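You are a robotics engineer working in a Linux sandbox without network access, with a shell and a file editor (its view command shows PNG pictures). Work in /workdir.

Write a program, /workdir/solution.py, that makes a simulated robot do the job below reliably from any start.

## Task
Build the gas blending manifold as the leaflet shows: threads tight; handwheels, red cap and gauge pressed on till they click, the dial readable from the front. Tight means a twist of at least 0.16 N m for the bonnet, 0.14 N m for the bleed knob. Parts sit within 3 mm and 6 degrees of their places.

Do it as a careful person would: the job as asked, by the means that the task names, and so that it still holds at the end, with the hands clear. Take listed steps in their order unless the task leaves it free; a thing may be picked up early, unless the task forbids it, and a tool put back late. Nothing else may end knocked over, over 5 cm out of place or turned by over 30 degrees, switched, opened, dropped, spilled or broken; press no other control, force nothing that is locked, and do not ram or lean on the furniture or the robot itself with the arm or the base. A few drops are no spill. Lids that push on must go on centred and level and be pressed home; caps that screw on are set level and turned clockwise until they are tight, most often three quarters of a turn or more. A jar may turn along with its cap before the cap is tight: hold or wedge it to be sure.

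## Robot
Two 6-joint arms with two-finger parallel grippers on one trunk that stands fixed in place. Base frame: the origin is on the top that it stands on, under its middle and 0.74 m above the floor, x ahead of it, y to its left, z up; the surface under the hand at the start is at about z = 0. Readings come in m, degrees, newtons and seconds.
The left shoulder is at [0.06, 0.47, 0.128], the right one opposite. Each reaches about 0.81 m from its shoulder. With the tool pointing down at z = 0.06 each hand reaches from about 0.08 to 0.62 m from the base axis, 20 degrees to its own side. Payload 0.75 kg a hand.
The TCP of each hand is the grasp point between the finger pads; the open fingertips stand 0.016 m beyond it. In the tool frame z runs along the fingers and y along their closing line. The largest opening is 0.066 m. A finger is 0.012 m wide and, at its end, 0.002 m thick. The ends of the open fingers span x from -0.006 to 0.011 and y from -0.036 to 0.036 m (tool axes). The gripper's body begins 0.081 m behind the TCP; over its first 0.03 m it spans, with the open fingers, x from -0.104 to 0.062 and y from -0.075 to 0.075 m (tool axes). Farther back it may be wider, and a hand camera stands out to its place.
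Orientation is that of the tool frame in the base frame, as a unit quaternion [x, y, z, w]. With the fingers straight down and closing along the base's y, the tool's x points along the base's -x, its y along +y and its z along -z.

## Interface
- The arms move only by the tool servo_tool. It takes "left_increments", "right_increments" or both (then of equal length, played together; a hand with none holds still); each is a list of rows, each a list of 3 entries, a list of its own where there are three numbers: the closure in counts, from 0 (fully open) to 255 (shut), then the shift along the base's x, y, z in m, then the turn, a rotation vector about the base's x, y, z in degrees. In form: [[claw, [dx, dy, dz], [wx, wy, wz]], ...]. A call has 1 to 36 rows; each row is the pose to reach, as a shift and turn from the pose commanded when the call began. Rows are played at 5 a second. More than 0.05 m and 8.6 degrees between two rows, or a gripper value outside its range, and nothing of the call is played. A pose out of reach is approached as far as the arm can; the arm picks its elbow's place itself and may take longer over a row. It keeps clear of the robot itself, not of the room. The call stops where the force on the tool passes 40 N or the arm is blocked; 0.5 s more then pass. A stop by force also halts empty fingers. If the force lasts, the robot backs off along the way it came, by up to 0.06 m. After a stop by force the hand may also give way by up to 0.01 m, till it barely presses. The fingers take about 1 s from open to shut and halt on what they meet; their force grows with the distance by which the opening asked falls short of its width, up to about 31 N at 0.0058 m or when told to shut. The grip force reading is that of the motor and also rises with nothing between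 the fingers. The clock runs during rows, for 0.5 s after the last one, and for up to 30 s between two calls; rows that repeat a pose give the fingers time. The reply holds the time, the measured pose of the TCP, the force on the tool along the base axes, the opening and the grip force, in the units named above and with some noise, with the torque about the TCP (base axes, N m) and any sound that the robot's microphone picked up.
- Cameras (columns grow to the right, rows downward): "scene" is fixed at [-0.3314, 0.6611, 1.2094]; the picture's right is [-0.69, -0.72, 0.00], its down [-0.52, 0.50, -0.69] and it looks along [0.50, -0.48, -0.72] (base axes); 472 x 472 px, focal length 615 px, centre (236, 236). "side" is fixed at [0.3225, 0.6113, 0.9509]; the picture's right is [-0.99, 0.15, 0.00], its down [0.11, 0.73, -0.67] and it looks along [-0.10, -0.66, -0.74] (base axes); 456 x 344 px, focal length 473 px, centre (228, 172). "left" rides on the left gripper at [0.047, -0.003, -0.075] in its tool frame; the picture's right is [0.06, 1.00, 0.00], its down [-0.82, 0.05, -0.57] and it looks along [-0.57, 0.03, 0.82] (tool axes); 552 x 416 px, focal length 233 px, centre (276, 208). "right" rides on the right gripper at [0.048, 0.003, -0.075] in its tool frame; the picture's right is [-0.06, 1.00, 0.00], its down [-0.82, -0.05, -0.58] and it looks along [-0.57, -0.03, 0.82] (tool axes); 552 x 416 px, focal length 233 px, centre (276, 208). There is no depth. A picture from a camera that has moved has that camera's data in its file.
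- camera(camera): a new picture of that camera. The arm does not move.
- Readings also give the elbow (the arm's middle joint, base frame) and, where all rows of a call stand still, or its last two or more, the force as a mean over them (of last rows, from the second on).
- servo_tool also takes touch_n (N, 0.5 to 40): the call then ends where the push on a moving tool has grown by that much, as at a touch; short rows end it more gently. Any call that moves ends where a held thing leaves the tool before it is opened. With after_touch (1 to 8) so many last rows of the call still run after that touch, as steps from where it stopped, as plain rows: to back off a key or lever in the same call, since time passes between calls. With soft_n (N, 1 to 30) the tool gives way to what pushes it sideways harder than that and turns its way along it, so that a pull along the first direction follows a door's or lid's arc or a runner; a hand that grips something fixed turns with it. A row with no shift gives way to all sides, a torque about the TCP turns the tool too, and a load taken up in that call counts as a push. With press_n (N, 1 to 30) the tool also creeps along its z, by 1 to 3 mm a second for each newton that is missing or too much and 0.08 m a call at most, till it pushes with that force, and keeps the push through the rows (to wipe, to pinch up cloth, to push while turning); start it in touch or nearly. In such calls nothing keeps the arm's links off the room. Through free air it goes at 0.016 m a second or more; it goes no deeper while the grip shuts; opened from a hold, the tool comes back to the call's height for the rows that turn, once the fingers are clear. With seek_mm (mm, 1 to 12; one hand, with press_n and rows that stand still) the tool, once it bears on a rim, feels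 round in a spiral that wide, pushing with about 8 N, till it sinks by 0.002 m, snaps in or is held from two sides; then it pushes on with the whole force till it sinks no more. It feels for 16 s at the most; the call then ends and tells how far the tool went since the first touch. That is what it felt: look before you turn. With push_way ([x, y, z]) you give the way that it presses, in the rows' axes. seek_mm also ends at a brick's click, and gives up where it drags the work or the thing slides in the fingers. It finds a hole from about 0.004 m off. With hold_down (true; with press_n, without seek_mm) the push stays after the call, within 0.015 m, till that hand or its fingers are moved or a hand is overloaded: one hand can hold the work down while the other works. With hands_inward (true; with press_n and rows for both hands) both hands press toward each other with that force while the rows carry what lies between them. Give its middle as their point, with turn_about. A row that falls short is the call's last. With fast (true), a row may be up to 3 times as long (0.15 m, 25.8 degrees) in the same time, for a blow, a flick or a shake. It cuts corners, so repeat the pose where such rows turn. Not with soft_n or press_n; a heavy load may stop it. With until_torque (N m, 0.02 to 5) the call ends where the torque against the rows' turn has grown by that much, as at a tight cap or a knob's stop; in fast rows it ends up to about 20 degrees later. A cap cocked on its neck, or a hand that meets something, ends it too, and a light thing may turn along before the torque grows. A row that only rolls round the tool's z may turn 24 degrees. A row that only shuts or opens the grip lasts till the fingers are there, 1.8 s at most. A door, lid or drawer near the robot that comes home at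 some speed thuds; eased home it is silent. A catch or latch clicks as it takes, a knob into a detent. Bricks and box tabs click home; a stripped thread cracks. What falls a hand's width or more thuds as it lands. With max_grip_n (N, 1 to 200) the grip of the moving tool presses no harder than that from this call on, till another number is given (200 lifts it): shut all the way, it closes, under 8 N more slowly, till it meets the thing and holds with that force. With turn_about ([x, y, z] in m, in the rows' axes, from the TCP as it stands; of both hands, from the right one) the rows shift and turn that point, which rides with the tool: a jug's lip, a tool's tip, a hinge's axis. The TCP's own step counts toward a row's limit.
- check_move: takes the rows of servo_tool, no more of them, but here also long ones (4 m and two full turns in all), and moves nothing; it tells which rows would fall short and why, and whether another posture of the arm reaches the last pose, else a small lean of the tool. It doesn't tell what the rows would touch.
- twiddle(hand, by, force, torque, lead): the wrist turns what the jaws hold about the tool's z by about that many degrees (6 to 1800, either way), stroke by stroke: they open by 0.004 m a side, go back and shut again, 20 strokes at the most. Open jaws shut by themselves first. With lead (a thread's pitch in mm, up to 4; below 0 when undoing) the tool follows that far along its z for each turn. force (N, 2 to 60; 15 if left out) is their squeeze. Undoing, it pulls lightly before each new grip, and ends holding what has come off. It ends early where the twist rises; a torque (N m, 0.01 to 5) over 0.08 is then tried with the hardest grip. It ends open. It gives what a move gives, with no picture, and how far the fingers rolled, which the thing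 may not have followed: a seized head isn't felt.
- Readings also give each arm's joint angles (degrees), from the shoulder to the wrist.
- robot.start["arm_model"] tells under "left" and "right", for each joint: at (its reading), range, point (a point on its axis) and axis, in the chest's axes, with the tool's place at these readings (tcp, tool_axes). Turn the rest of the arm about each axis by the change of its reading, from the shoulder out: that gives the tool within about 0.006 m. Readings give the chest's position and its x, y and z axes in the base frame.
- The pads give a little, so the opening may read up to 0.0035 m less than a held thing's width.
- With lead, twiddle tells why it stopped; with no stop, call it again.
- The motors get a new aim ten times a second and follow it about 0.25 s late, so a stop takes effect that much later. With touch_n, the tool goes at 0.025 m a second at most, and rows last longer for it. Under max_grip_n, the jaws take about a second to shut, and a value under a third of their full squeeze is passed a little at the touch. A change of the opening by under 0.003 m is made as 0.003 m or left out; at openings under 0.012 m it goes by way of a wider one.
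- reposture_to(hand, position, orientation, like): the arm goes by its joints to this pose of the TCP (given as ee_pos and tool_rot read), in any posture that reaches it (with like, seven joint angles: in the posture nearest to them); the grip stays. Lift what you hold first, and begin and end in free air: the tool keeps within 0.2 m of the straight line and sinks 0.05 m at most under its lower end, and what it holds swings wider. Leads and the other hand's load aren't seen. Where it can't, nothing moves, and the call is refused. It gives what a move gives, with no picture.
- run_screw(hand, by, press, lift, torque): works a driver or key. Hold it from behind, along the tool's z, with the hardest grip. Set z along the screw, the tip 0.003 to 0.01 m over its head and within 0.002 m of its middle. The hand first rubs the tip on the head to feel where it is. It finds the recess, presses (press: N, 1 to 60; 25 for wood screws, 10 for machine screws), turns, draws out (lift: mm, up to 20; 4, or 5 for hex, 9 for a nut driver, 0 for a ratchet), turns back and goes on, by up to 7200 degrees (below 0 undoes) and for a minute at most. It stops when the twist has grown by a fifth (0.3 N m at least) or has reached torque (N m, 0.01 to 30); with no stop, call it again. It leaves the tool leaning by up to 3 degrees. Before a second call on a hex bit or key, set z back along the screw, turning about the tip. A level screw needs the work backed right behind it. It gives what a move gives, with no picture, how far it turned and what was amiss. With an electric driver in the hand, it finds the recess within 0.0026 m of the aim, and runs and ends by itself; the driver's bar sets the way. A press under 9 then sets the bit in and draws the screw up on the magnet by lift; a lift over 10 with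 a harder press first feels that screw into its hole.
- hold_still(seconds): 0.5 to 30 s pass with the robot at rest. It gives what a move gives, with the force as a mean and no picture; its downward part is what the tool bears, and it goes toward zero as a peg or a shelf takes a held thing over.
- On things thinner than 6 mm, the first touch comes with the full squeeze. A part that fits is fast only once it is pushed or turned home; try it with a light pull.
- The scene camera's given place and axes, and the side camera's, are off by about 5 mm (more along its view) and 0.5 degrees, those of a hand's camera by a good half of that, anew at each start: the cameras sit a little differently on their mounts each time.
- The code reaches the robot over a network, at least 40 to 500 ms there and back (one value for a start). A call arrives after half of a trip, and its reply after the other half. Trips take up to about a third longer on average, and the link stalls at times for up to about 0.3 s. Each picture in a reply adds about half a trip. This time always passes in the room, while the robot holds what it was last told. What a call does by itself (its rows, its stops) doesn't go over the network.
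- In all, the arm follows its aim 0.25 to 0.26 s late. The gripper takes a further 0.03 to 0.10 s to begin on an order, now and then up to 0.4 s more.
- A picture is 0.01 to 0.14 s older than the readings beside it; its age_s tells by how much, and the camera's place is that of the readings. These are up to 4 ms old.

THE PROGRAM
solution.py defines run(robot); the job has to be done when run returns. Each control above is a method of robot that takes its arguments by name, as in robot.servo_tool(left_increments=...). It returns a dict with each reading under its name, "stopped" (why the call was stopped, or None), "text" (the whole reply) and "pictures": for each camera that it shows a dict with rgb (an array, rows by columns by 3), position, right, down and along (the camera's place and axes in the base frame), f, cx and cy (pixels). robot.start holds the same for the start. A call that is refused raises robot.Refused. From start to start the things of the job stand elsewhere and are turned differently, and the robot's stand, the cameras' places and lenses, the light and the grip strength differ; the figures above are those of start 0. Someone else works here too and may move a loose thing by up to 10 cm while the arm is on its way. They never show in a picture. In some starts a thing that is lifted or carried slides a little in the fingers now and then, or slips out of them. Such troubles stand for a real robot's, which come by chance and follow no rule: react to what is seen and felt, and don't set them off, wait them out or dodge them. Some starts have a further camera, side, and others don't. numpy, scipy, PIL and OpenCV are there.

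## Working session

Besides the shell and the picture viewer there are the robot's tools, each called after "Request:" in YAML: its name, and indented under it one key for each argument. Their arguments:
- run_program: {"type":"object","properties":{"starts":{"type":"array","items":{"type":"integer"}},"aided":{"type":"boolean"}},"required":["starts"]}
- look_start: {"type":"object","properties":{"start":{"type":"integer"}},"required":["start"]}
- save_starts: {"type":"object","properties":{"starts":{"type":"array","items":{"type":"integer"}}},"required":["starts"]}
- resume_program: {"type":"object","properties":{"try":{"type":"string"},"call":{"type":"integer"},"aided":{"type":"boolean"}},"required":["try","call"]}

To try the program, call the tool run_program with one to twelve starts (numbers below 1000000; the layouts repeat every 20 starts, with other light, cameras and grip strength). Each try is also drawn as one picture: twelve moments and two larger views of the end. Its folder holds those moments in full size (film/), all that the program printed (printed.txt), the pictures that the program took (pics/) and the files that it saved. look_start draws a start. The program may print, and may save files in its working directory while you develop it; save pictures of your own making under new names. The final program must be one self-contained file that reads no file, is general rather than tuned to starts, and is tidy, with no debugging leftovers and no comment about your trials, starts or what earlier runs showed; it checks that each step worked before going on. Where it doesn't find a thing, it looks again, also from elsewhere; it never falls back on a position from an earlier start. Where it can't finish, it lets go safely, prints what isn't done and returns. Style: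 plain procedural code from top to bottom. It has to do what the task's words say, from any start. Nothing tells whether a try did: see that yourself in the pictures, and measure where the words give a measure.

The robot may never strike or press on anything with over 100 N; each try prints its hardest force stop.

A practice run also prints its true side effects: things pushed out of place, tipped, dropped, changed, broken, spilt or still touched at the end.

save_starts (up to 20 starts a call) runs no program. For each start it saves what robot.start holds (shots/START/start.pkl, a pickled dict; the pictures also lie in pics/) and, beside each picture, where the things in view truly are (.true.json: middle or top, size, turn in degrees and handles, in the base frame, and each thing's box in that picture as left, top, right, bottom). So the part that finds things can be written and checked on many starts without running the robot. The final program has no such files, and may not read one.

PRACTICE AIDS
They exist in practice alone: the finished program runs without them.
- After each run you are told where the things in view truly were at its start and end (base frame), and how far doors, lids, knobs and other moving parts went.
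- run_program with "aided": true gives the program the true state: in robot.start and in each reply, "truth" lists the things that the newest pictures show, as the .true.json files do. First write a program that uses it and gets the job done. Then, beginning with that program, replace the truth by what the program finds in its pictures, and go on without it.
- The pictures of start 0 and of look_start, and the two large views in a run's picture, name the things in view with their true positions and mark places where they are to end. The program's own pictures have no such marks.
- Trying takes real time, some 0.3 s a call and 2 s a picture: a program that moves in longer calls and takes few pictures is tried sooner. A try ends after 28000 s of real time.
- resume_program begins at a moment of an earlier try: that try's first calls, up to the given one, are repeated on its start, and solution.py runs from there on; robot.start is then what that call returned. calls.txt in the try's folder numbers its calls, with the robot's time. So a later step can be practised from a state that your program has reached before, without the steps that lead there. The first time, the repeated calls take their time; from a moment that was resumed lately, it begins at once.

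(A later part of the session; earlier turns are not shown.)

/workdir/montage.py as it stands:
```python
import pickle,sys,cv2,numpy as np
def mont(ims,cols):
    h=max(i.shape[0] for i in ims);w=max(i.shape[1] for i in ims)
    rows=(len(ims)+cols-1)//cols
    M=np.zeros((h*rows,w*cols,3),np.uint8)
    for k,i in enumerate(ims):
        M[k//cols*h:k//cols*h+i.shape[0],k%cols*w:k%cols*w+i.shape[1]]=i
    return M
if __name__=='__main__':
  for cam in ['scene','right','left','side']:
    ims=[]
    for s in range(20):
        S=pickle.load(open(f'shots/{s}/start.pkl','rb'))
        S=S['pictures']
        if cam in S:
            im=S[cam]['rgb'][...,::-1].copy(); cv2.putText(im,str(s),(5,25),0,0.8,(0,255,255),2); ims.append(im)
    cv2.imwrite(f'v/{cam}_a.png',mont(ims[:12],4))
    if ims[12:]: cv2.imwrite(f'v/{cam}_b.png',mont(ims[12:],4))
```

View /workdir/v/a.png

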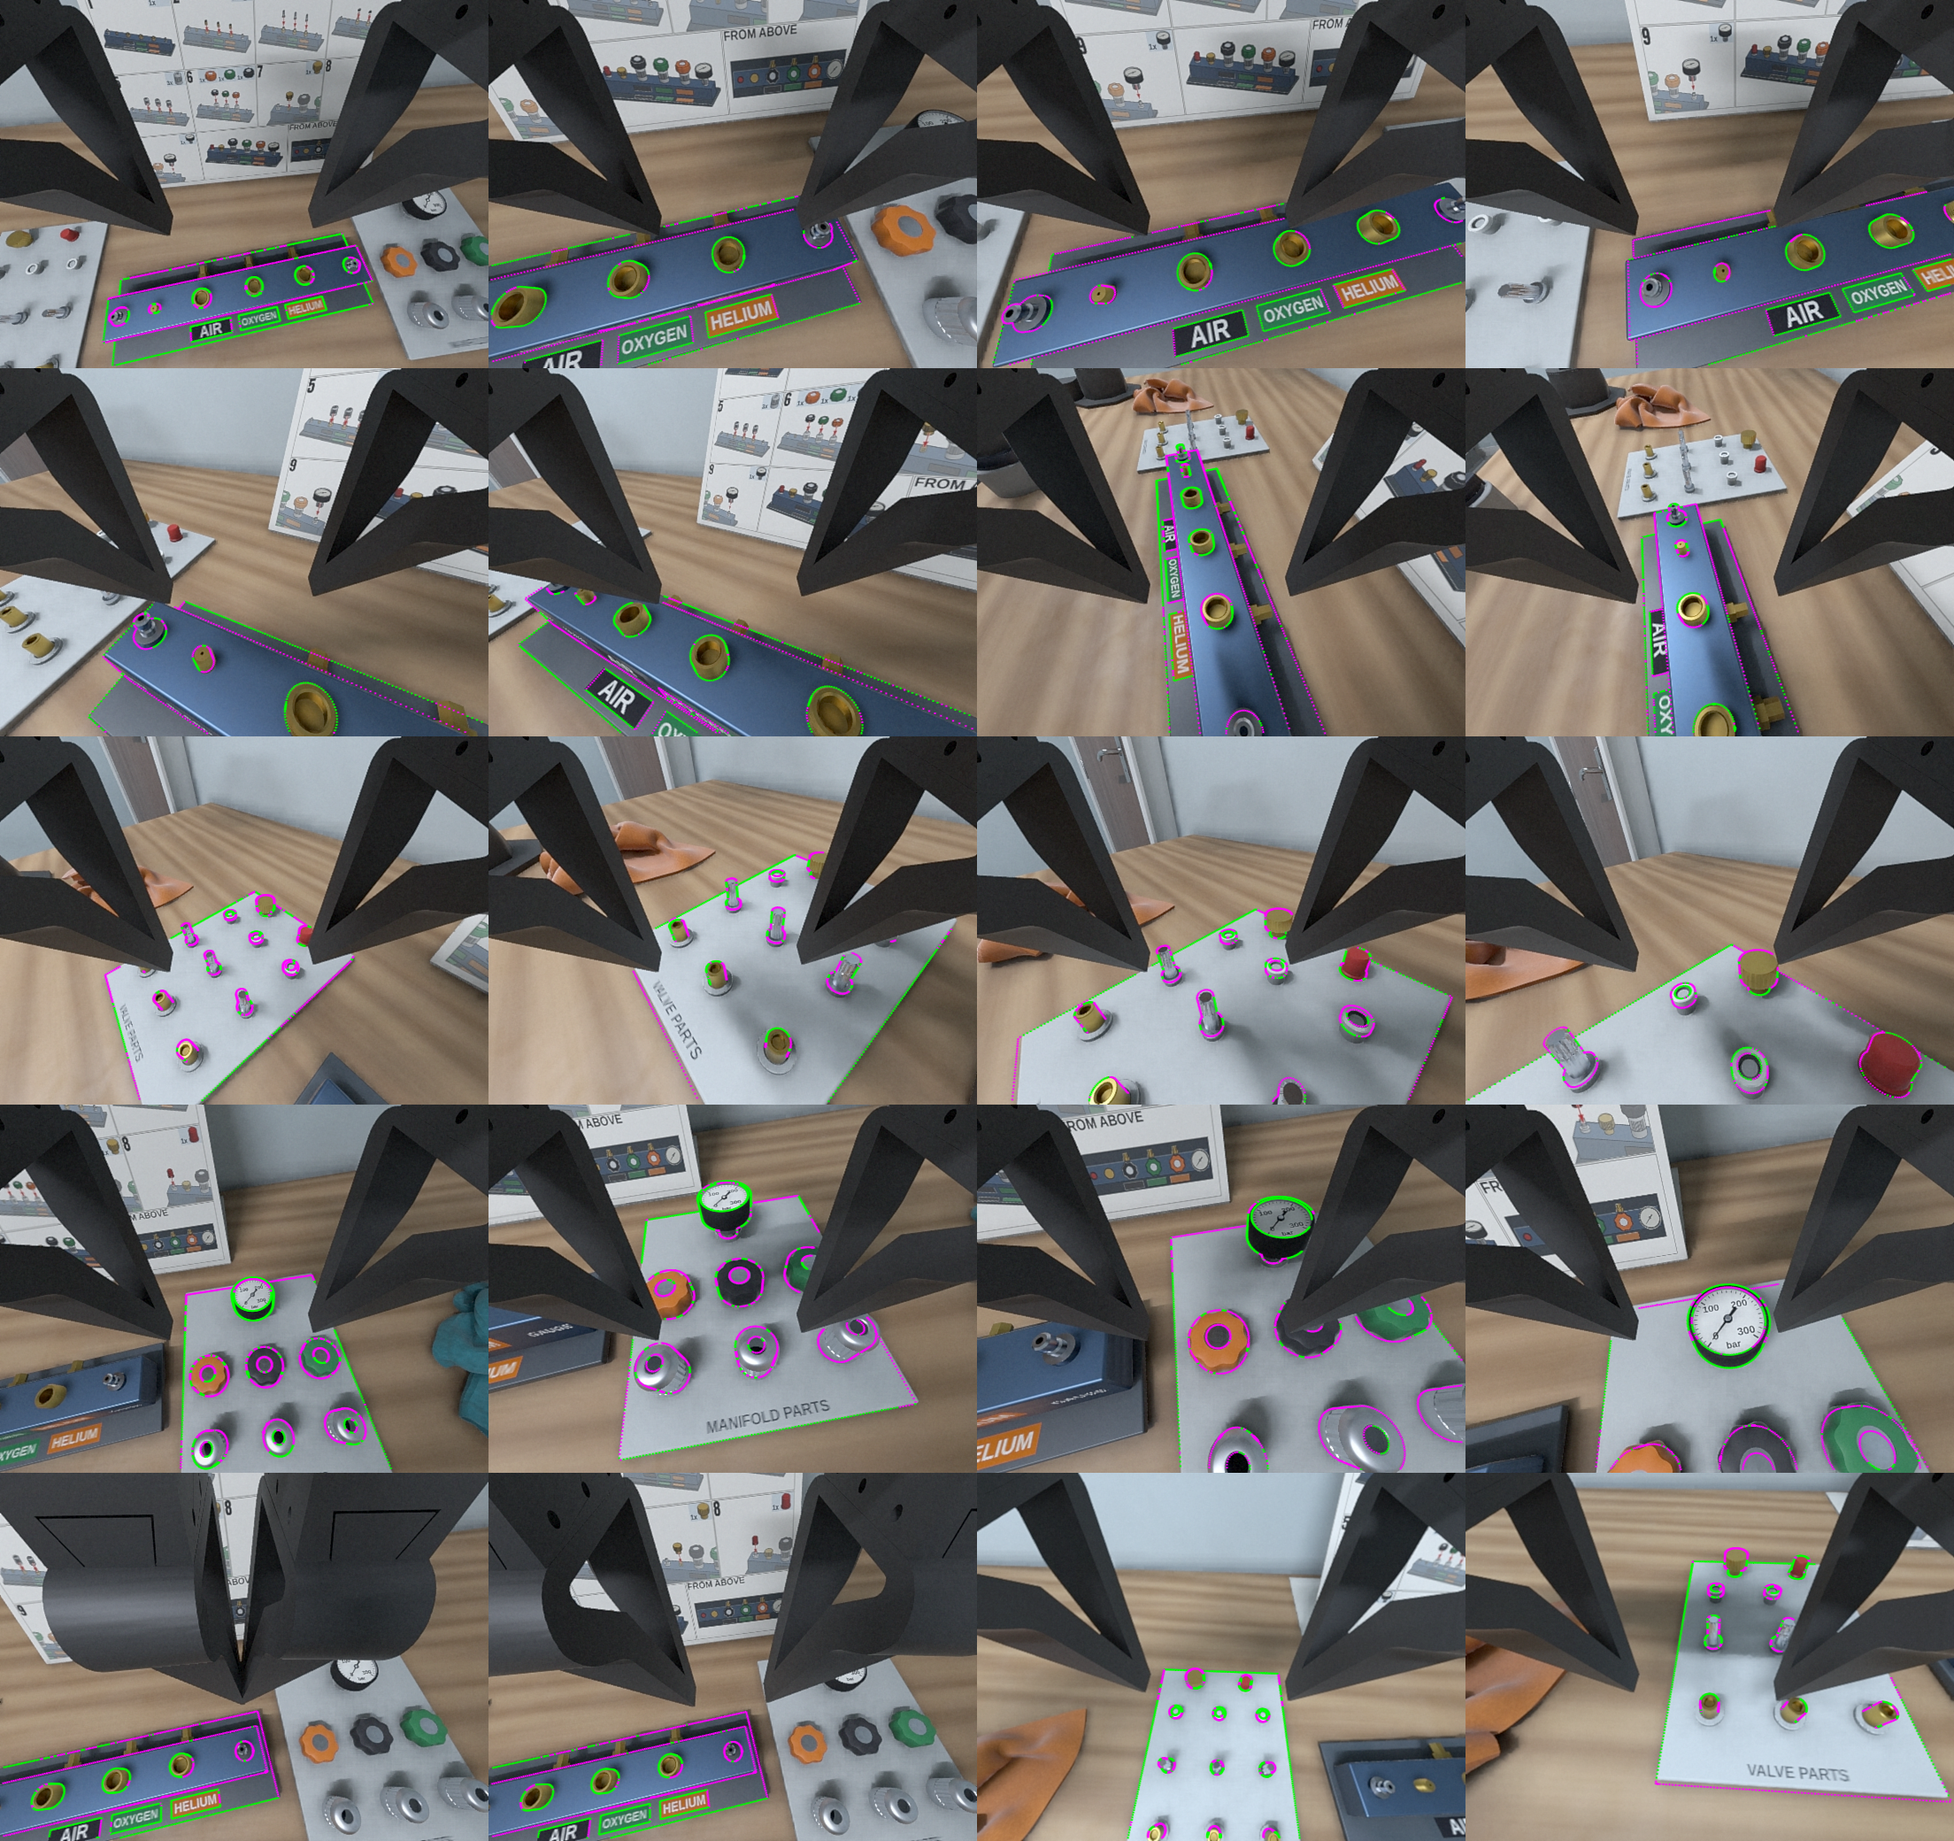

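```bash
cd /workdir && ls && cat src/a_head.py src/b_vis.py
```

```text
dev.py
devlib.py
items.pkl
kin.py
models.py
montage.py
pics
runs
sfm.pkl
sfm.py
shots
showlog.py
solution.py
src
start0
t1.py
t2.py
t3.py
t4.py
t5.py
t6.py
t7.py
v
import cv2
import numpy as np
from scipy.spatial.transform import Rotation


# ---------------------------------------------------------------- poses

def turn(axis, degrees):
    """The 4 x 4 pose that turns about the x (0), y (1) or z (2) axis."""
    pose = np.eye(4)
    i, j = (axis + 1) % 3, (axis + 2) % 3
    pose[i, i] = pose[j, j] = np.cos(np.radians(degrees))
    pose[j, i] = np.sin(np.radians(degrees))
    pose[i, j] = -pose[j, i]
    return pose


def shift(x, y, z):
    pose = np.eye(4)
    pose[:3, 3] = x, y, z
    return pose


def nudge(step):
    """The pose for a shift (mm) and a rotation vector (degrees)."""
    pose = shift(*step[:3])
    pose[:3, :3] = Rotation.from_rotvec(step[3:], degrees=True).as_matrix()
    return pose


def gap(a, b):
    """The shift and the rotation vector that lead from pose a to pose b."""
    spin = Rotation.from_matrix(b[:3, :3] @ a[:3, :3].T).as_rotvec(degrees=True)
    return np.r_[b[:3, 3] - a[:3, 3], spin]


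def inv(pose):
    return np.linalg.inv(pose)


def carry(pose, points):
    return np.asarray(points, float) @ pose[:3, :3].T + pose[:3, 3]


def unit(v):
    return v / (np.linalg.norm(v, axis=-1, keepdims=True) + 1e-12)


def heading(pose):
    return np.degrees(np.arctan2(pose[1, 0], pose[0, 0]))


def wrap(degrees):
    return (degrees + 180) % 360 - 180


# ---------------------------------------------------------------- shapes and outline fitting

def loft(rings, tint=None, group=None, weight=1.0, spacing=2.0):
    """A convex solid through counter-clockwise rings; a single ring is a flat marking.

    Its edges are sampled, each sample with the two faces that meet there. The tint is the
    mix of red, green and blue that is higher inside the outline than outside; a tint of
    zeros takes any change of colour, and None makes a solid that only hides others.
    """
    rings = np.array(rings, float)
    ahead = np.roll(rings, -1, axis=1)
    up = unit(np.cross(rings[0] - rings[0].mean(0), ahead[0] - rings[0].mean(0)).sum(0))
    n = rings.shape[1]
    sides = unit(np.cross(ahead[1:] - rings[:-1], rings[1:] - ahead[:-1]))
    faces = np.concatenate([np.tile(-up, (1, n, 1)), sides, np.tile(up, (1, n, 1))])
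    start = np.concatenate([rings, rings[:-1]]).reshape(-1, 3)
    end = np.concatenate([ahead, rings[1:]]).reshape(-1, 3)
    one = np.concatenate([faces[:-1], sides]).reshape(-1, 3)
    other = np.concatenate([faces[1:], np.roll(sides, 1, axis=1)]).reshape(-1, 3)
    length = np.linalg.norm(end - start, axis=1)
    count = np.ceil(length / spacing - 0.013).astype(int).clip(1)
    edge = np.repeat(np.arange(len(start)), count)
    along = (np.arange(len(edge)) - np.repeat(np.cumsum(count) - count, count) + 0.5) / count[edge]
    normals = np.vstack([sides.reshape(-1, 3), -up, up])
    corners = rings.reshape(-1, 3)
    middle = corners.mean(0)
    return dict(points=start[edge] + along[:, None] * (end - start)[edge],
                tangents=unit(end - start)[edge], one=one[edge], other=other[edge],
                weights=weight * (length / count)[edge] / spacing, normals=normals,
                offsets=(corners @ normals.T).max(0), middle=middle, flat=len(rings) == 1,
                radius=np.linalg.norm(corners - middle, axis=1).max(), tint=tint, group=group)


def circle(x, y, z, radius, n=32):
    a = np.arange(n) * 2 * np.pi / n
    return np.c_[x + radius * np.cos(a), y + radius * np.sin(a), np.full(n, z)]


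def rectangle(x0, x1, y0, y1, z):
    return [(x0, y0, z), (x1, y0, z), (x1, y1, z), (x0, y1, z)]


def moved(solids, pose, **changes):
    """The solids put at a pose."""
    spin, out = pose[:3, :3].T, []
    for s in solids:
        s = dict(s, points=carry(pose, s["points"]), middle=carry(pose, s["middle"]), **changes)
        for key in ("tangents", "one", "other", "normals"):
            s[key] = s[key] @ spin
        s["offsets"] = s["offsets"] + s["normals"] @ pose[:3, 3]
        out.append(s)
    return out


def pixels(view, points):
    """Where points, given in the camera's axes, lie in the picture."""
    return points[..., :2] / np.maximum(points[..., 2:], 1e-3) * view["f"] + view["centre"]


def entry_depth(solid, points, margin):
    """How far towards each point (as a share of the way) the line of sight enters the solid."""
    depth = np.full(len(points), np.inf)
    miss = np.linalg.norm(np.cross(unit(points), solid["middle"]), axis=1)
    near = miss < solid["radius"] + 2 * margin
    slope = points[near] @ solid["normals"].T
    cross = (solid["offsets"] + margin) / np.where(np.abs(slope) < 1e-9, 1e-9, slope)
    enter = np.where(slope < 0, cross, 0).max(1)
    leave = np.where(slope < 0, np.inf, cross).min(1)
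    depth[near] = np.where(enter < leave, enter, np.inf)
    return depth


def outline(view, solids, pose, screens=()):
    """The visible outline samples of solids that stand at a pose in the camera's axes."""
    solids = moved(solids, pose)
    height, width = view["rgb"].shape[:2]
    found = []
    for number, s in enumerate(solids):
        if s["tint"] is None:
            continue
        p = s["points"]
        back, front = (p * s["one"]).sum(1) > 0, (p * s["other"]).sum(1) < 0
        keep = back & front if s["flat"] else back == front
        at = pixels(view, p)
        keep &= (p[:, 2] > 15) & (at > 3).all(1) & (at < [width - 4, height - 4]).all(1)
        index = np.flatnonzero(keep)
        across = np.cross(p[index], s["tangents"][index])
        across *= -np.sign(across @ s["middle"])[:, None]
        seen = np.linalg.norm(across, axis=1) / np.linalg.norm(p[index], axis=1)
        found.append(np.c_[p[index], unit(across[:, :2]), np.tile(s["tint"], (len(index), 1)),
                           s["weights"][index] * seen, np.full(len(index), number), index])
    found = np.vstack(found)
    points, owner = found[:, :3], found[:, 9].astype(int)
    outside = points + 0.003 * points[:, 2:] * np.c_[found[:, 3:5], np.zeros(len(found))]
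    keep = np.ones(len(found), bool)
    for number, s in enumerate(solids):
        if not s["flat"]:
            kin = np.array([s["group"] is not None and t["group"] == s["group"] for t in solids])
            depth = entry_depth(s, outside, 0.0)
            keep &= (owner == number) | (depth > np.where(kin[owner], 1e3, 0.985))
    for s in screens:
        keep &= entry_depth(s, points, s.get("margin", 1.0)) > 1.0
    found = found[keep]
    return dict(points=found[:, :3], normals=found[:, 3:5], tints=found[:, 5:8],
                weights=found[:, 8], owner=owner[keep], index=found[:, 10].astype(int))


def edge_profiles(view, line, reach):
    """The strength of the expected edge along each sample's normal, every half pixel."""
    steps = np.arange(-reach - 1, reach + 1.25, 0.5)
    at = pixels(view, line["points"])[:, None] + steps[None, :, None] * line["normals"][:, None]
    colours = cv2.remap(view["smooth"], at.astype(np.float32), None, cv2.INTER_CUBIC,
                        borderMode=cv2.BORDER_REPLICATE)
    change = colours[:, :-4] + colours[:, 1:-3] - colours[:, 3:-1] - colours[:, 4:]
    strength = np.where(line["tints"].any(1)[:, None], (change * line["tints"][:, None]).sum(2),
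                        np.linalg.norm(change, axis=2) / 2.5)
    level = 12 + cv2.blur(colours.mean(2), (13, 1))[:, 2:-2]
    peak = np.zeros_like(strength)
    a, b, c = strength[:, :-2], strength[:, 1:-1], strength[:, 2:]
    top = (b > a) & (b >= c) & (b > 0)
    peak[:, 1:-1] = np.where(top, b, 0) / level[:, 1:-1]
    place = np.tile(steps[2:-2], (len(at), 1))
    place[:, 1:-1] += np.where(top, 0.25 * (a - c) / np.minimum(a - 2 * b + c, -1e-6), 0)
    return place, peak ** 2 / (peak ** 2 + 0.2 ** 2)


def outline_slopes(view, line, pivot):
    """How each sample moves along its normal when the solids shift or turn about the pivot."""
    p, n = line["points"], line["normals"]
    pull = np.c_[n, -(n * p[:, :2]).sum(1) / p[:, 2]] * (view["f"] / p[:, 2:])
    return np.c_[pull, np.radians(np.cross(p - pivot, pull))]


def fit_outline(view, solids, pose, spread, reaches, screens=(), pivot=(0, 0, 0)):
    """Moves solids from a guessed pose (in the camera's axes) till their outline lies on edges.

    The spread says how far off the guess may be along and about the solids' own axes, about
    the pivot. The result holds the pose, the share of the outline that was found and its length.
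    """
    guess = pose @ shift(*pivot)
    axes = np.kron(np.eye(2), guess[:3, :3])
    prior = axes @ np.diag(1 / np.square(spread, dtype=float)) @ axes.T
    for reach in reaches:
        line = outline(view, solids, pose, screens)
        if len(line["points"]) < 6:
            return dict(pose=pose, share=0.0, length=0.0, line=line, hit=line["weights"] * 0,
                        covariance=np.linalg.inv(prior))
        place, strength = edge_profiles(view, line, reach)
        centre = carry(pose, pivot)
        slopes = outline_slopes(view, line, centre)
        off = gap(guess, pose @ shift(*pivot))
        step, rows = np.zeros(6), np.arange(len(place))
        for width in np.geomspace(reach / 1.5, max(0.6, reach / 8), 8):
            score = strength / (1 + ((place - (slopes @ step)[:, None]) / width) ** 2) ** 2
            best = score.argmax(1)
            hit, target = score[rows, best], place[rows, best]
            weights = hit * line["weights"] / max(width, 1.0) ** 2
            normal = slopes.T @ (slopes * weights[:, None]) + prior
            step = np.linalg.solve(normal, slopes.T @ (weights * target) - prior @ off)
        pose = shift(*centre) @ nudge(step) @ shift(*-centre) @ pose
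    length = line["weights"].sum()
    return dict(pose=pose, share=hit @ line["weights"] / length, length=length, line=line, hit=hit,
                covariance=np.linalg.inv(normal), error=target - slopes @ step)


def make_view(picture):
    axes = np.eye(4)
    axes[:3, :3] = Rotation.from_matrix(np.c_[picture["right"], picture["down"], picture["along"]]).as_matrix()
    axes[:3, 3] = 1000 * np.asarray(picture["position"])
    rgb = np.asarray(picture["rgb"])
    return dict(rgb=rgb, smooth=cv2.GaussianBlur(rgb.astype(np.float32), (0, 0), 0.7), read=axes,
                f=picture["f"], centre=np.array([picture["cx"], picture["cy"]]) - 0.5)
```

```bash
cd /workdir && cat dev.py models.py kin.py devlib.py t7.py
```

```text
import pickle,glob,sys
exec(open('/workdir/src/a_head.py').read()); exec(open('/workdir/src/b_vis.py').read())
from montage import mont
np.set_printoptions(precision=2,suppress=True,linewidth=180)
def load(run):
    L=pickle.load(open(f'/workdir/runs/{run}/log.pkl','rb')); out=[];last=None
    for i,(n,k,o) in enumerate(L):
        if 'right_ee_pos' in o: last=o
        if n=='camera':
            h=k['camera']
            if h in('left','right'):
                v=make_view(o['pictures'][h]); v.update(hand=h,i=i,o=last,run=run,width=1000*last[h+'_grip_width']); out.append(v)
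    return out
def draw(view,fits,scale=2,gamma=0.75,crop=None,text=''):
    im=(255*(view['rgb'][...,::-1]/255.)**gamma).astype(np.uint8)
    im=cv2.resize(im,None,fx=scale,fy=scale,interpolation=cv2.INTER_CUBIC)
    for f in fits:
        l=f['line'] if 'line' in f else f
        hit=f.get('hit',np.ones(len(l['points'])))
        for p,h in zip(pixels(view,l['points']),hit):
            cv2.circle(im,tuple(np.round(((p+.5)*scale-.5)*8).astype(int).tolist()),4 if scale<3 else 7,(0,255,0) if h>0.4 else (255,0,255),-1,cv2.LINE_AA,3)
    if crop is not None:
        c=((np.array(crop[:2])+.5)*scale).astype(int); r=int(crop[2]*scale)
        im=cv2.copyMakeBorder(im,r,r,r,r,cv2.BORDER_CONSTANT); c=np.clip(c,0,[im.shape[1]-2*r,im.shape[0]-2*r]); im=im[c[1]:c[1]+2*r,c[0]:c[0]+2*r]
    im=im[::-1,::-1].copy(); cv2.putText(im,text,(4,16),0,0.5,(0,255,255),1,cv2.LINE_AA)
    return im
def refine(items,build,par,free,iters=4,reaches=(2.5,),prior=3.0,spread=(30,30,30,10,10,10),verbose=True):
    """items: dicts with view, pose, screens, key, arg. Joint fit of named parameters and poses."""
    par=dict(par)
    for it in range(iters):
        cache={}
        def get(arg):
            if arg not in cache:
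                S=build(par,arg); D=[]
                for n in free:
                    q=dict(par);q[n]+=1e-4;T=build(q,arg)
                    D.append(np.vstack([(t['points']-s['points'])/1e-4 for s,t in zip(S,T)]))
                cache[arg]=(S,np.array(D),np.cumsum([0]+[len(s['points']) for s in S]))
            return cache[arg]
        G={};errs=[]
        for I in items:
            S,D,off=get(I.get('arg'));v=I['view']
            l=outline(v,S,I['pose'],I.get('screens',()))
            if len(l['points'])<6: continue
            place,st=edge_profiles(v,l,reaches[min(it,len(reaches)-1)]);wd=max(0.8,reaches[min(it,len(reaches)-1)]/3)
            sc=st/(1+(place/wd)**2)**2;b=sc.argmax(1);r=np.arange(len(b));hit=sc[r,b];e=place[r,b];w=hit*l['weights']
            J=outline_slopes(v,l,I['pose'][:3,3]);K=np.einsum('knj,nj->nk',D[:,off[l['owner']]+l['index']],J[:,:3]@I['pose'][:3,:3])
            G.setdefault(I.get('key',id(I)),[]).append((I,J,K,w,e));I['fit']=dict(line=l,hit=hit,error=e,share=w.sum()/l['weights'].sum());errs.append((w@e**2,w.sum(),l['weights'].sum()))
        H=np.eye(len(free))/prior**2;g=np.zeros(len(free));st={}
        for k,gr in G.items():
            J,K,w,e=[np.concatenate([x[i] for x in gr]) for i in range(1,5)]
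            ax=np.kron(np.eye(2),gr[0][0]['pose'][:3,:3])
            A=np.linalg.inv(J.T@(J*w[:,None])+ax@np.diag(1/np.square(spread,dtype=float))@ax.T);B=J.T@(K*w[:,None]);c=J.T@(w*e)
            H+=K.T@(K*w[:,None])-B.T@A@B;g+=K.T@(w*e)-B.T@A@c;st[k]=(A,B,c)
        d=np.linalg.solve(H,g)
        for n,x in zip(free,d): par[n]+=x
        for k,gr in G.items():
            A,B,c=st[k];s=A@(c-B@d)
            for x in gr:
                I=x[0];c0=I['pose'][:3,3];I['pose']=shift(*c0)@nudge(s)@shift(*-c0)@I['pose']
        errs=np.array(errs).sum(0)
        if verbose: print(it,'rms',round(np.sqrt(errs[0]/errs[1]),3),'share',round(errs[1]/errs[2],3),'step',round(abs(d).max(),3))
    sd=np.sqrt(np.diag(np.linalg.inv(H)))
    print({n:(round(float(par[n]),2),round(float(s),2)) for n,s in zip(free,sd)})
    return par
def nominal_cam(h):
    T=np.eye(4);s=1 if h=='right' else -1
    T[:3,:3]=Rotation.from_euler('xyz',[-35.12,0,90+s*3.45],degrees=True).as_matrix();T[:3,3]=47.5,2.9*s,-74.65
    return T
def start_views(s):
    S=pickle.load(open(f'/workdir/shots/{s}/start.pkl','rb'));out=[]
    for h in('left','right'):
        v=make_view(S['pictures'][h]);v.update(hand=h,i=0,o=S,run=f's{s}',width=66.);out.append(v)
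    return out
from dev import *
from scipy.spatial import ConvexHull
DARK=(-1/3,-1/3,-1/3); LIGHT=(1/3,1/3,1/3); ANY=(0,0,0)
COOL=(-1,0,1); BRASS=(0.5,0.5,-1); GREEN=(-1,1,0); ORANGE=(1,0,-1); RED=(1,-0.7,-0.3); BLUE=(-1,-0.3,1.3)
FP=dict(x0=-0.3,z0=16.,x1=9.7,y0=0,y1=0,t=1.0,xa=-22.7,xb=21.7,yi=6.2,yo=29)
def finger_rings(p,w,ts):
    a=np.array([(p['x0'],p['y0'],p['z0']),(p['x1'],p['y1'],16),(p['x1'],p['t'],16),(p['x0'],p['t'],p['z0'])])
    b=np.array([(p['xa'],p['yi'],-45),(p['xb'],p['yi'],-45),(p['xb'],p['yo'],-45),(p['xa'],p['yo'],-45)])
    return np.array([a+t*(b-a)+[0,w/2,0] for t in ts])
def fingers(p,w):
    out=[]
    for s in(1,-1):
        S=loft((finger_rings(p,w,(0.55,0))*[1,s,1])[:,::s],DARK,'fingers',spacing=0.8)
        S['weights']=S['weights']*(S['points'][:,2]>-16)
        out.append(S)
    return out
def screens(w):
    out=[]
    for s in(1,-1):
        out.append(loft((finger_rings(FP,w,(1.3,0))*[1,s,1])[:,::s],spacing=100))
        r=np.array([rectangle(-25,31,w/2+5,w/2+60,-70),rectangle(-25,31,w/2+5,w/2+60,-46)])
        out.append(loft((r*[1,s,1])[:,::s],spacing=100))
    return out
def lathe(x,y,z,prof,tint,group=None,weight=1.0,n=32,spacing=1.0): return loft([circle(x,y,z+h,r,n) for r,h in prof],tint,group,weight,spacing)
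def box(x0,x1,y0,y1,z0,z1,tint,**k): return loft([rectangle(x0,x1,y0,y1,z0),rectangle(x0,x1,y0,y1,z1)],tint,**k)
BP=dict(px=48,py=168,pz=10,bx=22,by=160,bz=48,lx0=-43,lx1=-27,lw=26,lwa=26,ly=-16,ls=63,vy=-16,vs=63,vx=0,vr=10,vr2=8.8,vz=60,vc=1.2,bore=7,bly=102,blr=4.5,blz=60,blr2=3.3,blc=1.2,oy=143,gy=-142,nr=9,nz=52,nr2=4.3,nz2=65,nr3=3.5,fz0=20,fz1=36,fx=-22.2,fw=26,pz0=0,lz=0)
def block(p,arg=None):
    S=[box(-p['px'],p['px'],-p['py'],p['py'],p['pz0'],p['pz'],COOL,weight=0.5),box(-p['bx'],p['bx'],-p['by'],p['by'],p['pz'],p['bz'],BLUE,weight=0.5)]
    S[1]['weights']=S[1]['weights']*(S[1]['points'][:,2]>p['bz']-0.1)*(S[1]['points'][:,0]>-p['bx']+0.1)
    for k,t in ((1,DARK),(0,GREEN),(-1,ORANGE)):
        y=p['ly']+k*p['ls'];w=p['lwa'] if k==1 else p['lw']
        S.append(loft([rectangle(p['lx0'],p['lx1'],y-w,y+w,p['pz']+0.1)],t,spacing=1.5))
        if k<1: S.append(loft([[(p['fx'],y+p['fw'],p['fz0']),(p['fx'],y-p['fw'],p['fz0']),(p['fx'],y-p['fw'],p['fz1']),(p['fx'],y+p['fw'],p['fz1'])]],t,weight=0.3,spacing=1.5))
        y=p['vy']+k*p['vs']
        S.append(lathe(p['vx'],y,0,[(p['vr'],p['bz']),(p['vr'],p['vz']-p['vc']),(p['vr2'],p['vz'])],BRASS))
    S.append(lathe(p['vx'],p['bly'],0,[(p['blr'],p['bz']),(p['blr'],p['blz']-p['blc']),(p['blr2'],p['blz'])],BRASS))
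    for y in(p['oy'],p['gy']):
        S.append(lathe(p['vx'],y,0,[(p['nr'],p['bz']),(p['nr'],p['nz'])],ANY,y>0,0.3))
        S.append(lathe(p['vx'],y,0,[(p['nr2'],p['nz']),(p['nr2'],p['nz2']-1),(p['nr3'],p['nz2'])],ANY,y>0,0.3))
    return S
MP=dict(mx0=-115,mx1=115,my=85,my2=95,mz=8,mz0=0,seat_r=6,seat_h=19,seat_r2=5.5,nest_r=10.5,nest_h=3,stem_r=4.5,stem_h=33,fl_r=7,fl0=6,fl1=9,pack_r=7.5,pack0=9,pack1=14,pack_in=5,knob_r=12,knob0=9,knob1=22,neck_r=7.5,cap_r=7.5,cap_r2=7,cap_h=18,lip_r=8.5,lip_h=2,
 bon_r=13,bon_h=34,bon_r2=10,bon_c=3,bon_hole=5,wh_r=20,wh_v=17.5,wh_h=20,wh_c=2,wh_d=8,ga_x=70,ga_r=25,ga0=24,ga1=44,ga_n=10,ga_d=22.5,knob_x=94,cap_x=94,knob_y=35,cap_y=-35,mzt=8)
def part(p,kind,x=0,y=0,z=0):
    g=(kind,x,y)
    if kind=='seat': return [lathe(x,y,z,[(p['seat_r'],0),(p['seat_r'],p['seat_h']-0.5),(p['seat_r2'],p['seat_h'])],BRASS)]
    if kind=='stem': return [lathe(x,y,z,[(p['stem_r'],p['fl1']),(p['stem_r'],p['stem_h'])],ANY,g,0.5),lathe(x,y,z,[(p['fl_r'],p['fl0']),(p['fl_r'],p['fl1'])],ANY,g,0.5)]
    if kind=='packing': return [lathe(x,y,z,[(p['pack_r'],p['pack0']),(p['pack_r'],p['pack1'])],ANY,g,0.5),loft([circle(x,y,z+p['pack1']+0.05,p['pack_in'])],DARK,weight=0.5,spacing=1.)]
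    if kind=='knob': return [lathe(x,y,z,[(p['knob_r'],p['knob0']),(p['knob_r'],p['knob1'])],BRASS,g),lathe(x,y,z,[(p['neck_r'],0),(p['neck_r'],p['knob0'])],BRASS,g)]
    if kind=='cap': return [lathe(x,y,z,[(p['cap_r'],p['lip_h']),(p['cap_r'],p['cap_h']-1),(p['cap_r2'],p['cap_h'])],RED,g),lathe(x,y,z,[(p['lip_r'],0),(p['lip_r'],p['lip_h'])],RED,g)]
    if kind=='bonnet': return [lathe(x,y,z,[(p['bon_r'],0),(p['bon_r'],p['bon_h']-p['bon_c']),(p['bon_r2'],p['bon_h'])],ANY,g,0.5),loft([circle(x,y,z+p['bon_h']+0.05,p['bon_hole'])],DARK,spacing=1.)]
    if kind=='gauge': return [lathe(x,y,z,[(p['ga_r'],p['ga0']),(p['ga_r'],p['ga1'])],DARK,g,n=48),lathe(x,y,z,[(p['ga_n'],0),(p['ga_n'],p['ga0'])],ANY,g,0.3),loft([circle(x,y,z+p['ga1']+0.05,p['ga_d'],48)],LIGHT,spacing=1.)]
    t=dict(black=DARK,green=GREEN,orange=ORANGE)[kind]
    return [lathe(x,y,z,[(p['wh_r']-p['wh_c'],0),(p['wh_r'],p['wh_c']),(p['wh_r'],p['wh_h']-p['wh_c']),(p['wh_r']-p['wh_c'],p['wh_h'])],t,g,0.3),loft([circle(x,y,z+p['wh_h']+0.05,p['wh_d'])],ANY if kind=='black' else tuple(-np.array(t)),spacing=1.)]
def mat(p,which):
    my=p['my'] if which=='valve' else p['my2']
    S=[box(p['mx0'],p['mx1'],-my,my,p['mz0'],p['mzt'],(-0.6,0,1),weight=0.7)];z=p['mz']
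    if which=='valve':
        for y in(-55,0,55):
            S+=part(p,'seat',-70,y,z)+part(p,'stem',-12,y,z)+part(p,'packing',48,y,z)
            S+=[lathe(-70,y,z,[(p['nest_r'],0),(p['nest_r'],p['nest_h'])],None)]
        S+=part(p,'knob',p['knob_x'],p['knob_y'],z)+part(p,'cap',p['cap_x'],p['cap_y'],z)
    else:
        for y,c in((62,'orange'),(0,'black'),(-62,'green')): S+=part(p,'bonnet',-70,y,z)+part(p,c,-6,y,z)
        S+=part(p,'gauge',p['ga_x'],0,z)
    return S
def multi(view,S,pose,starts,spread,reaches,screens=(),pivot=(0,0,0)):
    F=[fit_outline(view,S,T,spread,reaches,screens,pivot) for T in starts]
    return max(F,key=lambda f:f['share']*f['length'])
def calib(v):
    T=inv(nominal_cam(v['hand']));S=fingers(FP,v['width'])
    f=multi(v,S,T,[T@shift(x,y,0) for x in(-4,0,4) for y in(-4,0,4)],(5,5,5,.01,.01,.01),(12,6,3))
    return f
import numpy as np
from scipy.spatial.transform import Rotation as Rot
def rot(ax,a):
    c,s=np.cos(a),np.sin(a)
    return np.array([[1,0,0],[0,c,-s],[0,s,c]]) if ax==0 else np.array([[c,0,s],[0,1,0],[-s,0,c]]) if ax==1 else np.array([[c,-s,0],[s,c,0],[0,0,1]])
def fk(q,h='right',P=(0.06,0.47,0.128,0.06,0.3,0.3,0.2),jac=False):
    s=1 if h=='right' else -1
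    p=np.array([P[0],-s*P[1],P[2]]); ax=[];pt=[]
    R=rot(2,s*q[0]); ax.append(s*R[:,2]);pt.append(p)
    R=R@rot(1,q[1]); ax.append(R[:,1]);pt.append(p); p=p+R@[P[3],0,P[4]]
    R=R@rot(1,q[2]); ax.append(R[:,1]);pt.append(p); p=p+R@[0,0,P[5]]
    R=R@rot(2,s*q[3]); ax.append(s*R[:,2]);pt.append(p)
    R=R@rot(1,q[4]); ax.append(R[:,1]);pt.append(p); p=p+R@[0,0,P[6]]
    R=R@rot(2,s*q[5]); ax.append(s*R[:,2]);pt.append(p)
    if not jac: return p,R
    ax=np.array(ax);pt=np.array(pt)
    return p,R,np.vstack([np.cross(ax,p-pt).T,ax.T])
def ik(p,R,q,h='right'):
    q=np.array(q,float)
    for _ in range(30):
        a,B,J=fk(q,h,jac=True)
        e=np.r_[p-a,Rot.from_matrix(R@B.T).as_rotvec()]
        q+=np.linalg.solve(J.T@J+1e-7*np.eye(6),J.T@e)
        if abs(e).max()<1e-7:break
    return q
def jq(o,h='right'): return np.radians(np.array(o[h+'_joint angles'])[[0,1,3,4,5,6]])
import numpy as np, cv2, pickle, time
from scipy.spatial.transform import Rotation as Rot
DOWN=Rot.from_quat([0,1,0,0])
def ori(yaw,lean=0,roll=0): return Rot.from_euler('z',yaw,degrees=True)*Rot.from_euler('y',-lean,degrees=True)*Rot.from_euler('x',roll,degrees=True)*DOWN
class Dev:
    def __init__(s,robot):
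        s.r=robot; s.log=[('start',{},robot.start)]; r=robot.start
        s.p={h:np.array(r[h+'_ee_pos']) for h in('left','right')}
        s.R={h:Rot.from_quat(r[h+'_tool_rot']) for h in('left','right')}
        s.claw={'left':0,'right':0}; s.o=r
    def call(s,name,**k):
        o=getattr(s.r,name)(**k); s.log.append((name,k,o))
        if 'right_ee_pos' in o: s.o=o
        return o
    def go(s,p,R=None,h='right',hold=2,step=0.03,**k):
        R=s.R[h] if R is None else R
        dp=np.array(p)-s.p[h]; w=(R*s.R[h].inv()).as_rotvec(degrees=True)
        n=int(max(1,np.ceil(np.linalg.norm(dp)/step),np.ceil(np.linalg.norm(w)/7)))
        rows=[[s.claw[h],list(dp*(i+1)/n),list(w*(i+1)/n)] for i in range(n)]
        rows+=[rows[-1]]*hold
        o=s.call('servo_tool',**{h+'_increments':rows},**k)
        s.p[h]=np.array(p,float);s.R[h]=R
        o['cmd']=(s.p[h].copy(),R.as_quat())
        if o['stopped']: print('STOPPED',p,o['stopped'])
        return o
    def grip(s,c,h='right',**k):
        s.claw[h]=c
        return s.call('servo_tool',**{h+'_increments':[[c,[0,0,0],[0,0,0]]]*3},**k)
    def pic(s,h='right'): return s.call('camera',camera=h)
    def save(s,n='log.pkl'): pickle.dump(s.log,open(n,'wb'))
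from models import *
import json,time
from kin import fk,ik,jq
cams={}
for s in range(20):
    for v in start_views(s):
        f=calib(v);cams[s,v['hand']]=f['pose']
        if f['share']<0.75: print(s,v['hand'],f['share'])
for h in('left','right'):
    A=np.array([gap(nominal_cam(h),inv(cams[s,h])) for s in range(20)]);print(h,A.mean(0),A.std(0))
items=[];dqs={}
for s in (0,1,2,5,9,10,13):
    b=[t for t in json.load(open(f'shots/{s}/pics/000_side.true.json'))['things'] if t['name']=='manifold block'][0]
    W=dict(block=shift(1000*b['centre'][0],1000*b['centre'][1],0)@turn(2,b['yaw']+90),valve=shift(318,45,0),other=shift(318,-535,0))
    M=dict(block=block(BP),valve=mat(MP,'valve'),other=mat(MP,'other'))
    dq={}
    for v in load('003_start0' if s==0 else f'005_start{s}'):
        h=v['hand'];tool=v['read']@inv(nominal_cam(h));q=ik(tool[:3,3]/1000,tool[:3,:3],jq(v['o'],h),h)
        y=tool[1,3];o='valve' if y>-60 else 'other' if y<-440 else 'block'
        if s==0 and (v['i'] in(62,75,78,36,38,40,42) or (o=='valve' and v['i']>46)): continue
        def cam(dq):
            p,R=fk(q+dq,h);T=np.eye(4);T[:3,:3]=R;T[:3,3]=p*1000;return T@inv(cams[s,h])
        sc=moved(screens(v['width']),cams[s,h])
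        T=inv(cam(dq.get(h,np.zeros(6))))@W[o];t0=time.time()
        g=(-4,-2,0,2,4) if h not in dq else (0,)
        st=[turn(0,a)@turn(1,b)@T for a in g for b in g]
        f=multi(v,M[o],T,st,(10,10,5,2,2,3),(16,8,4,3),sc)
        if f['share']<0.45: f=multi(v,M[o],T,[turn(0,a)@turn(1,b)@T for a in(-2,0,2) for b in(-2,0,2)],(10,10,5,2,2,3),(16,8,4,3),sc)
        tt=W[o]@inv(f['pose'])@cams[s,h]
        if f['share']>0.4 and not(s==0 and v['i']>70): dq[h]=ik(tt[:3,3]/1000,tt[:3,:3],q,h)-q
        items.append(dict(view=v,pose=f['pose'],screens=sc,arg=o,fit=f,q=q,s=s,W=W[o],cam=cams[s,h]))
        if s in(1,2):print(s,v['i'],h,o,round(f['share'],2),int(f['length']),gap(tool,tt),round(time.time()-t0,2))
pickle.dump((items,cams),open('items.pkl','wb'))
I=[i for i in items if i['s']==1]
cv2.imwrite('v/a.png',mont([draw(i['view'],[i['fit']],1) for i in I[:20]],4))
```

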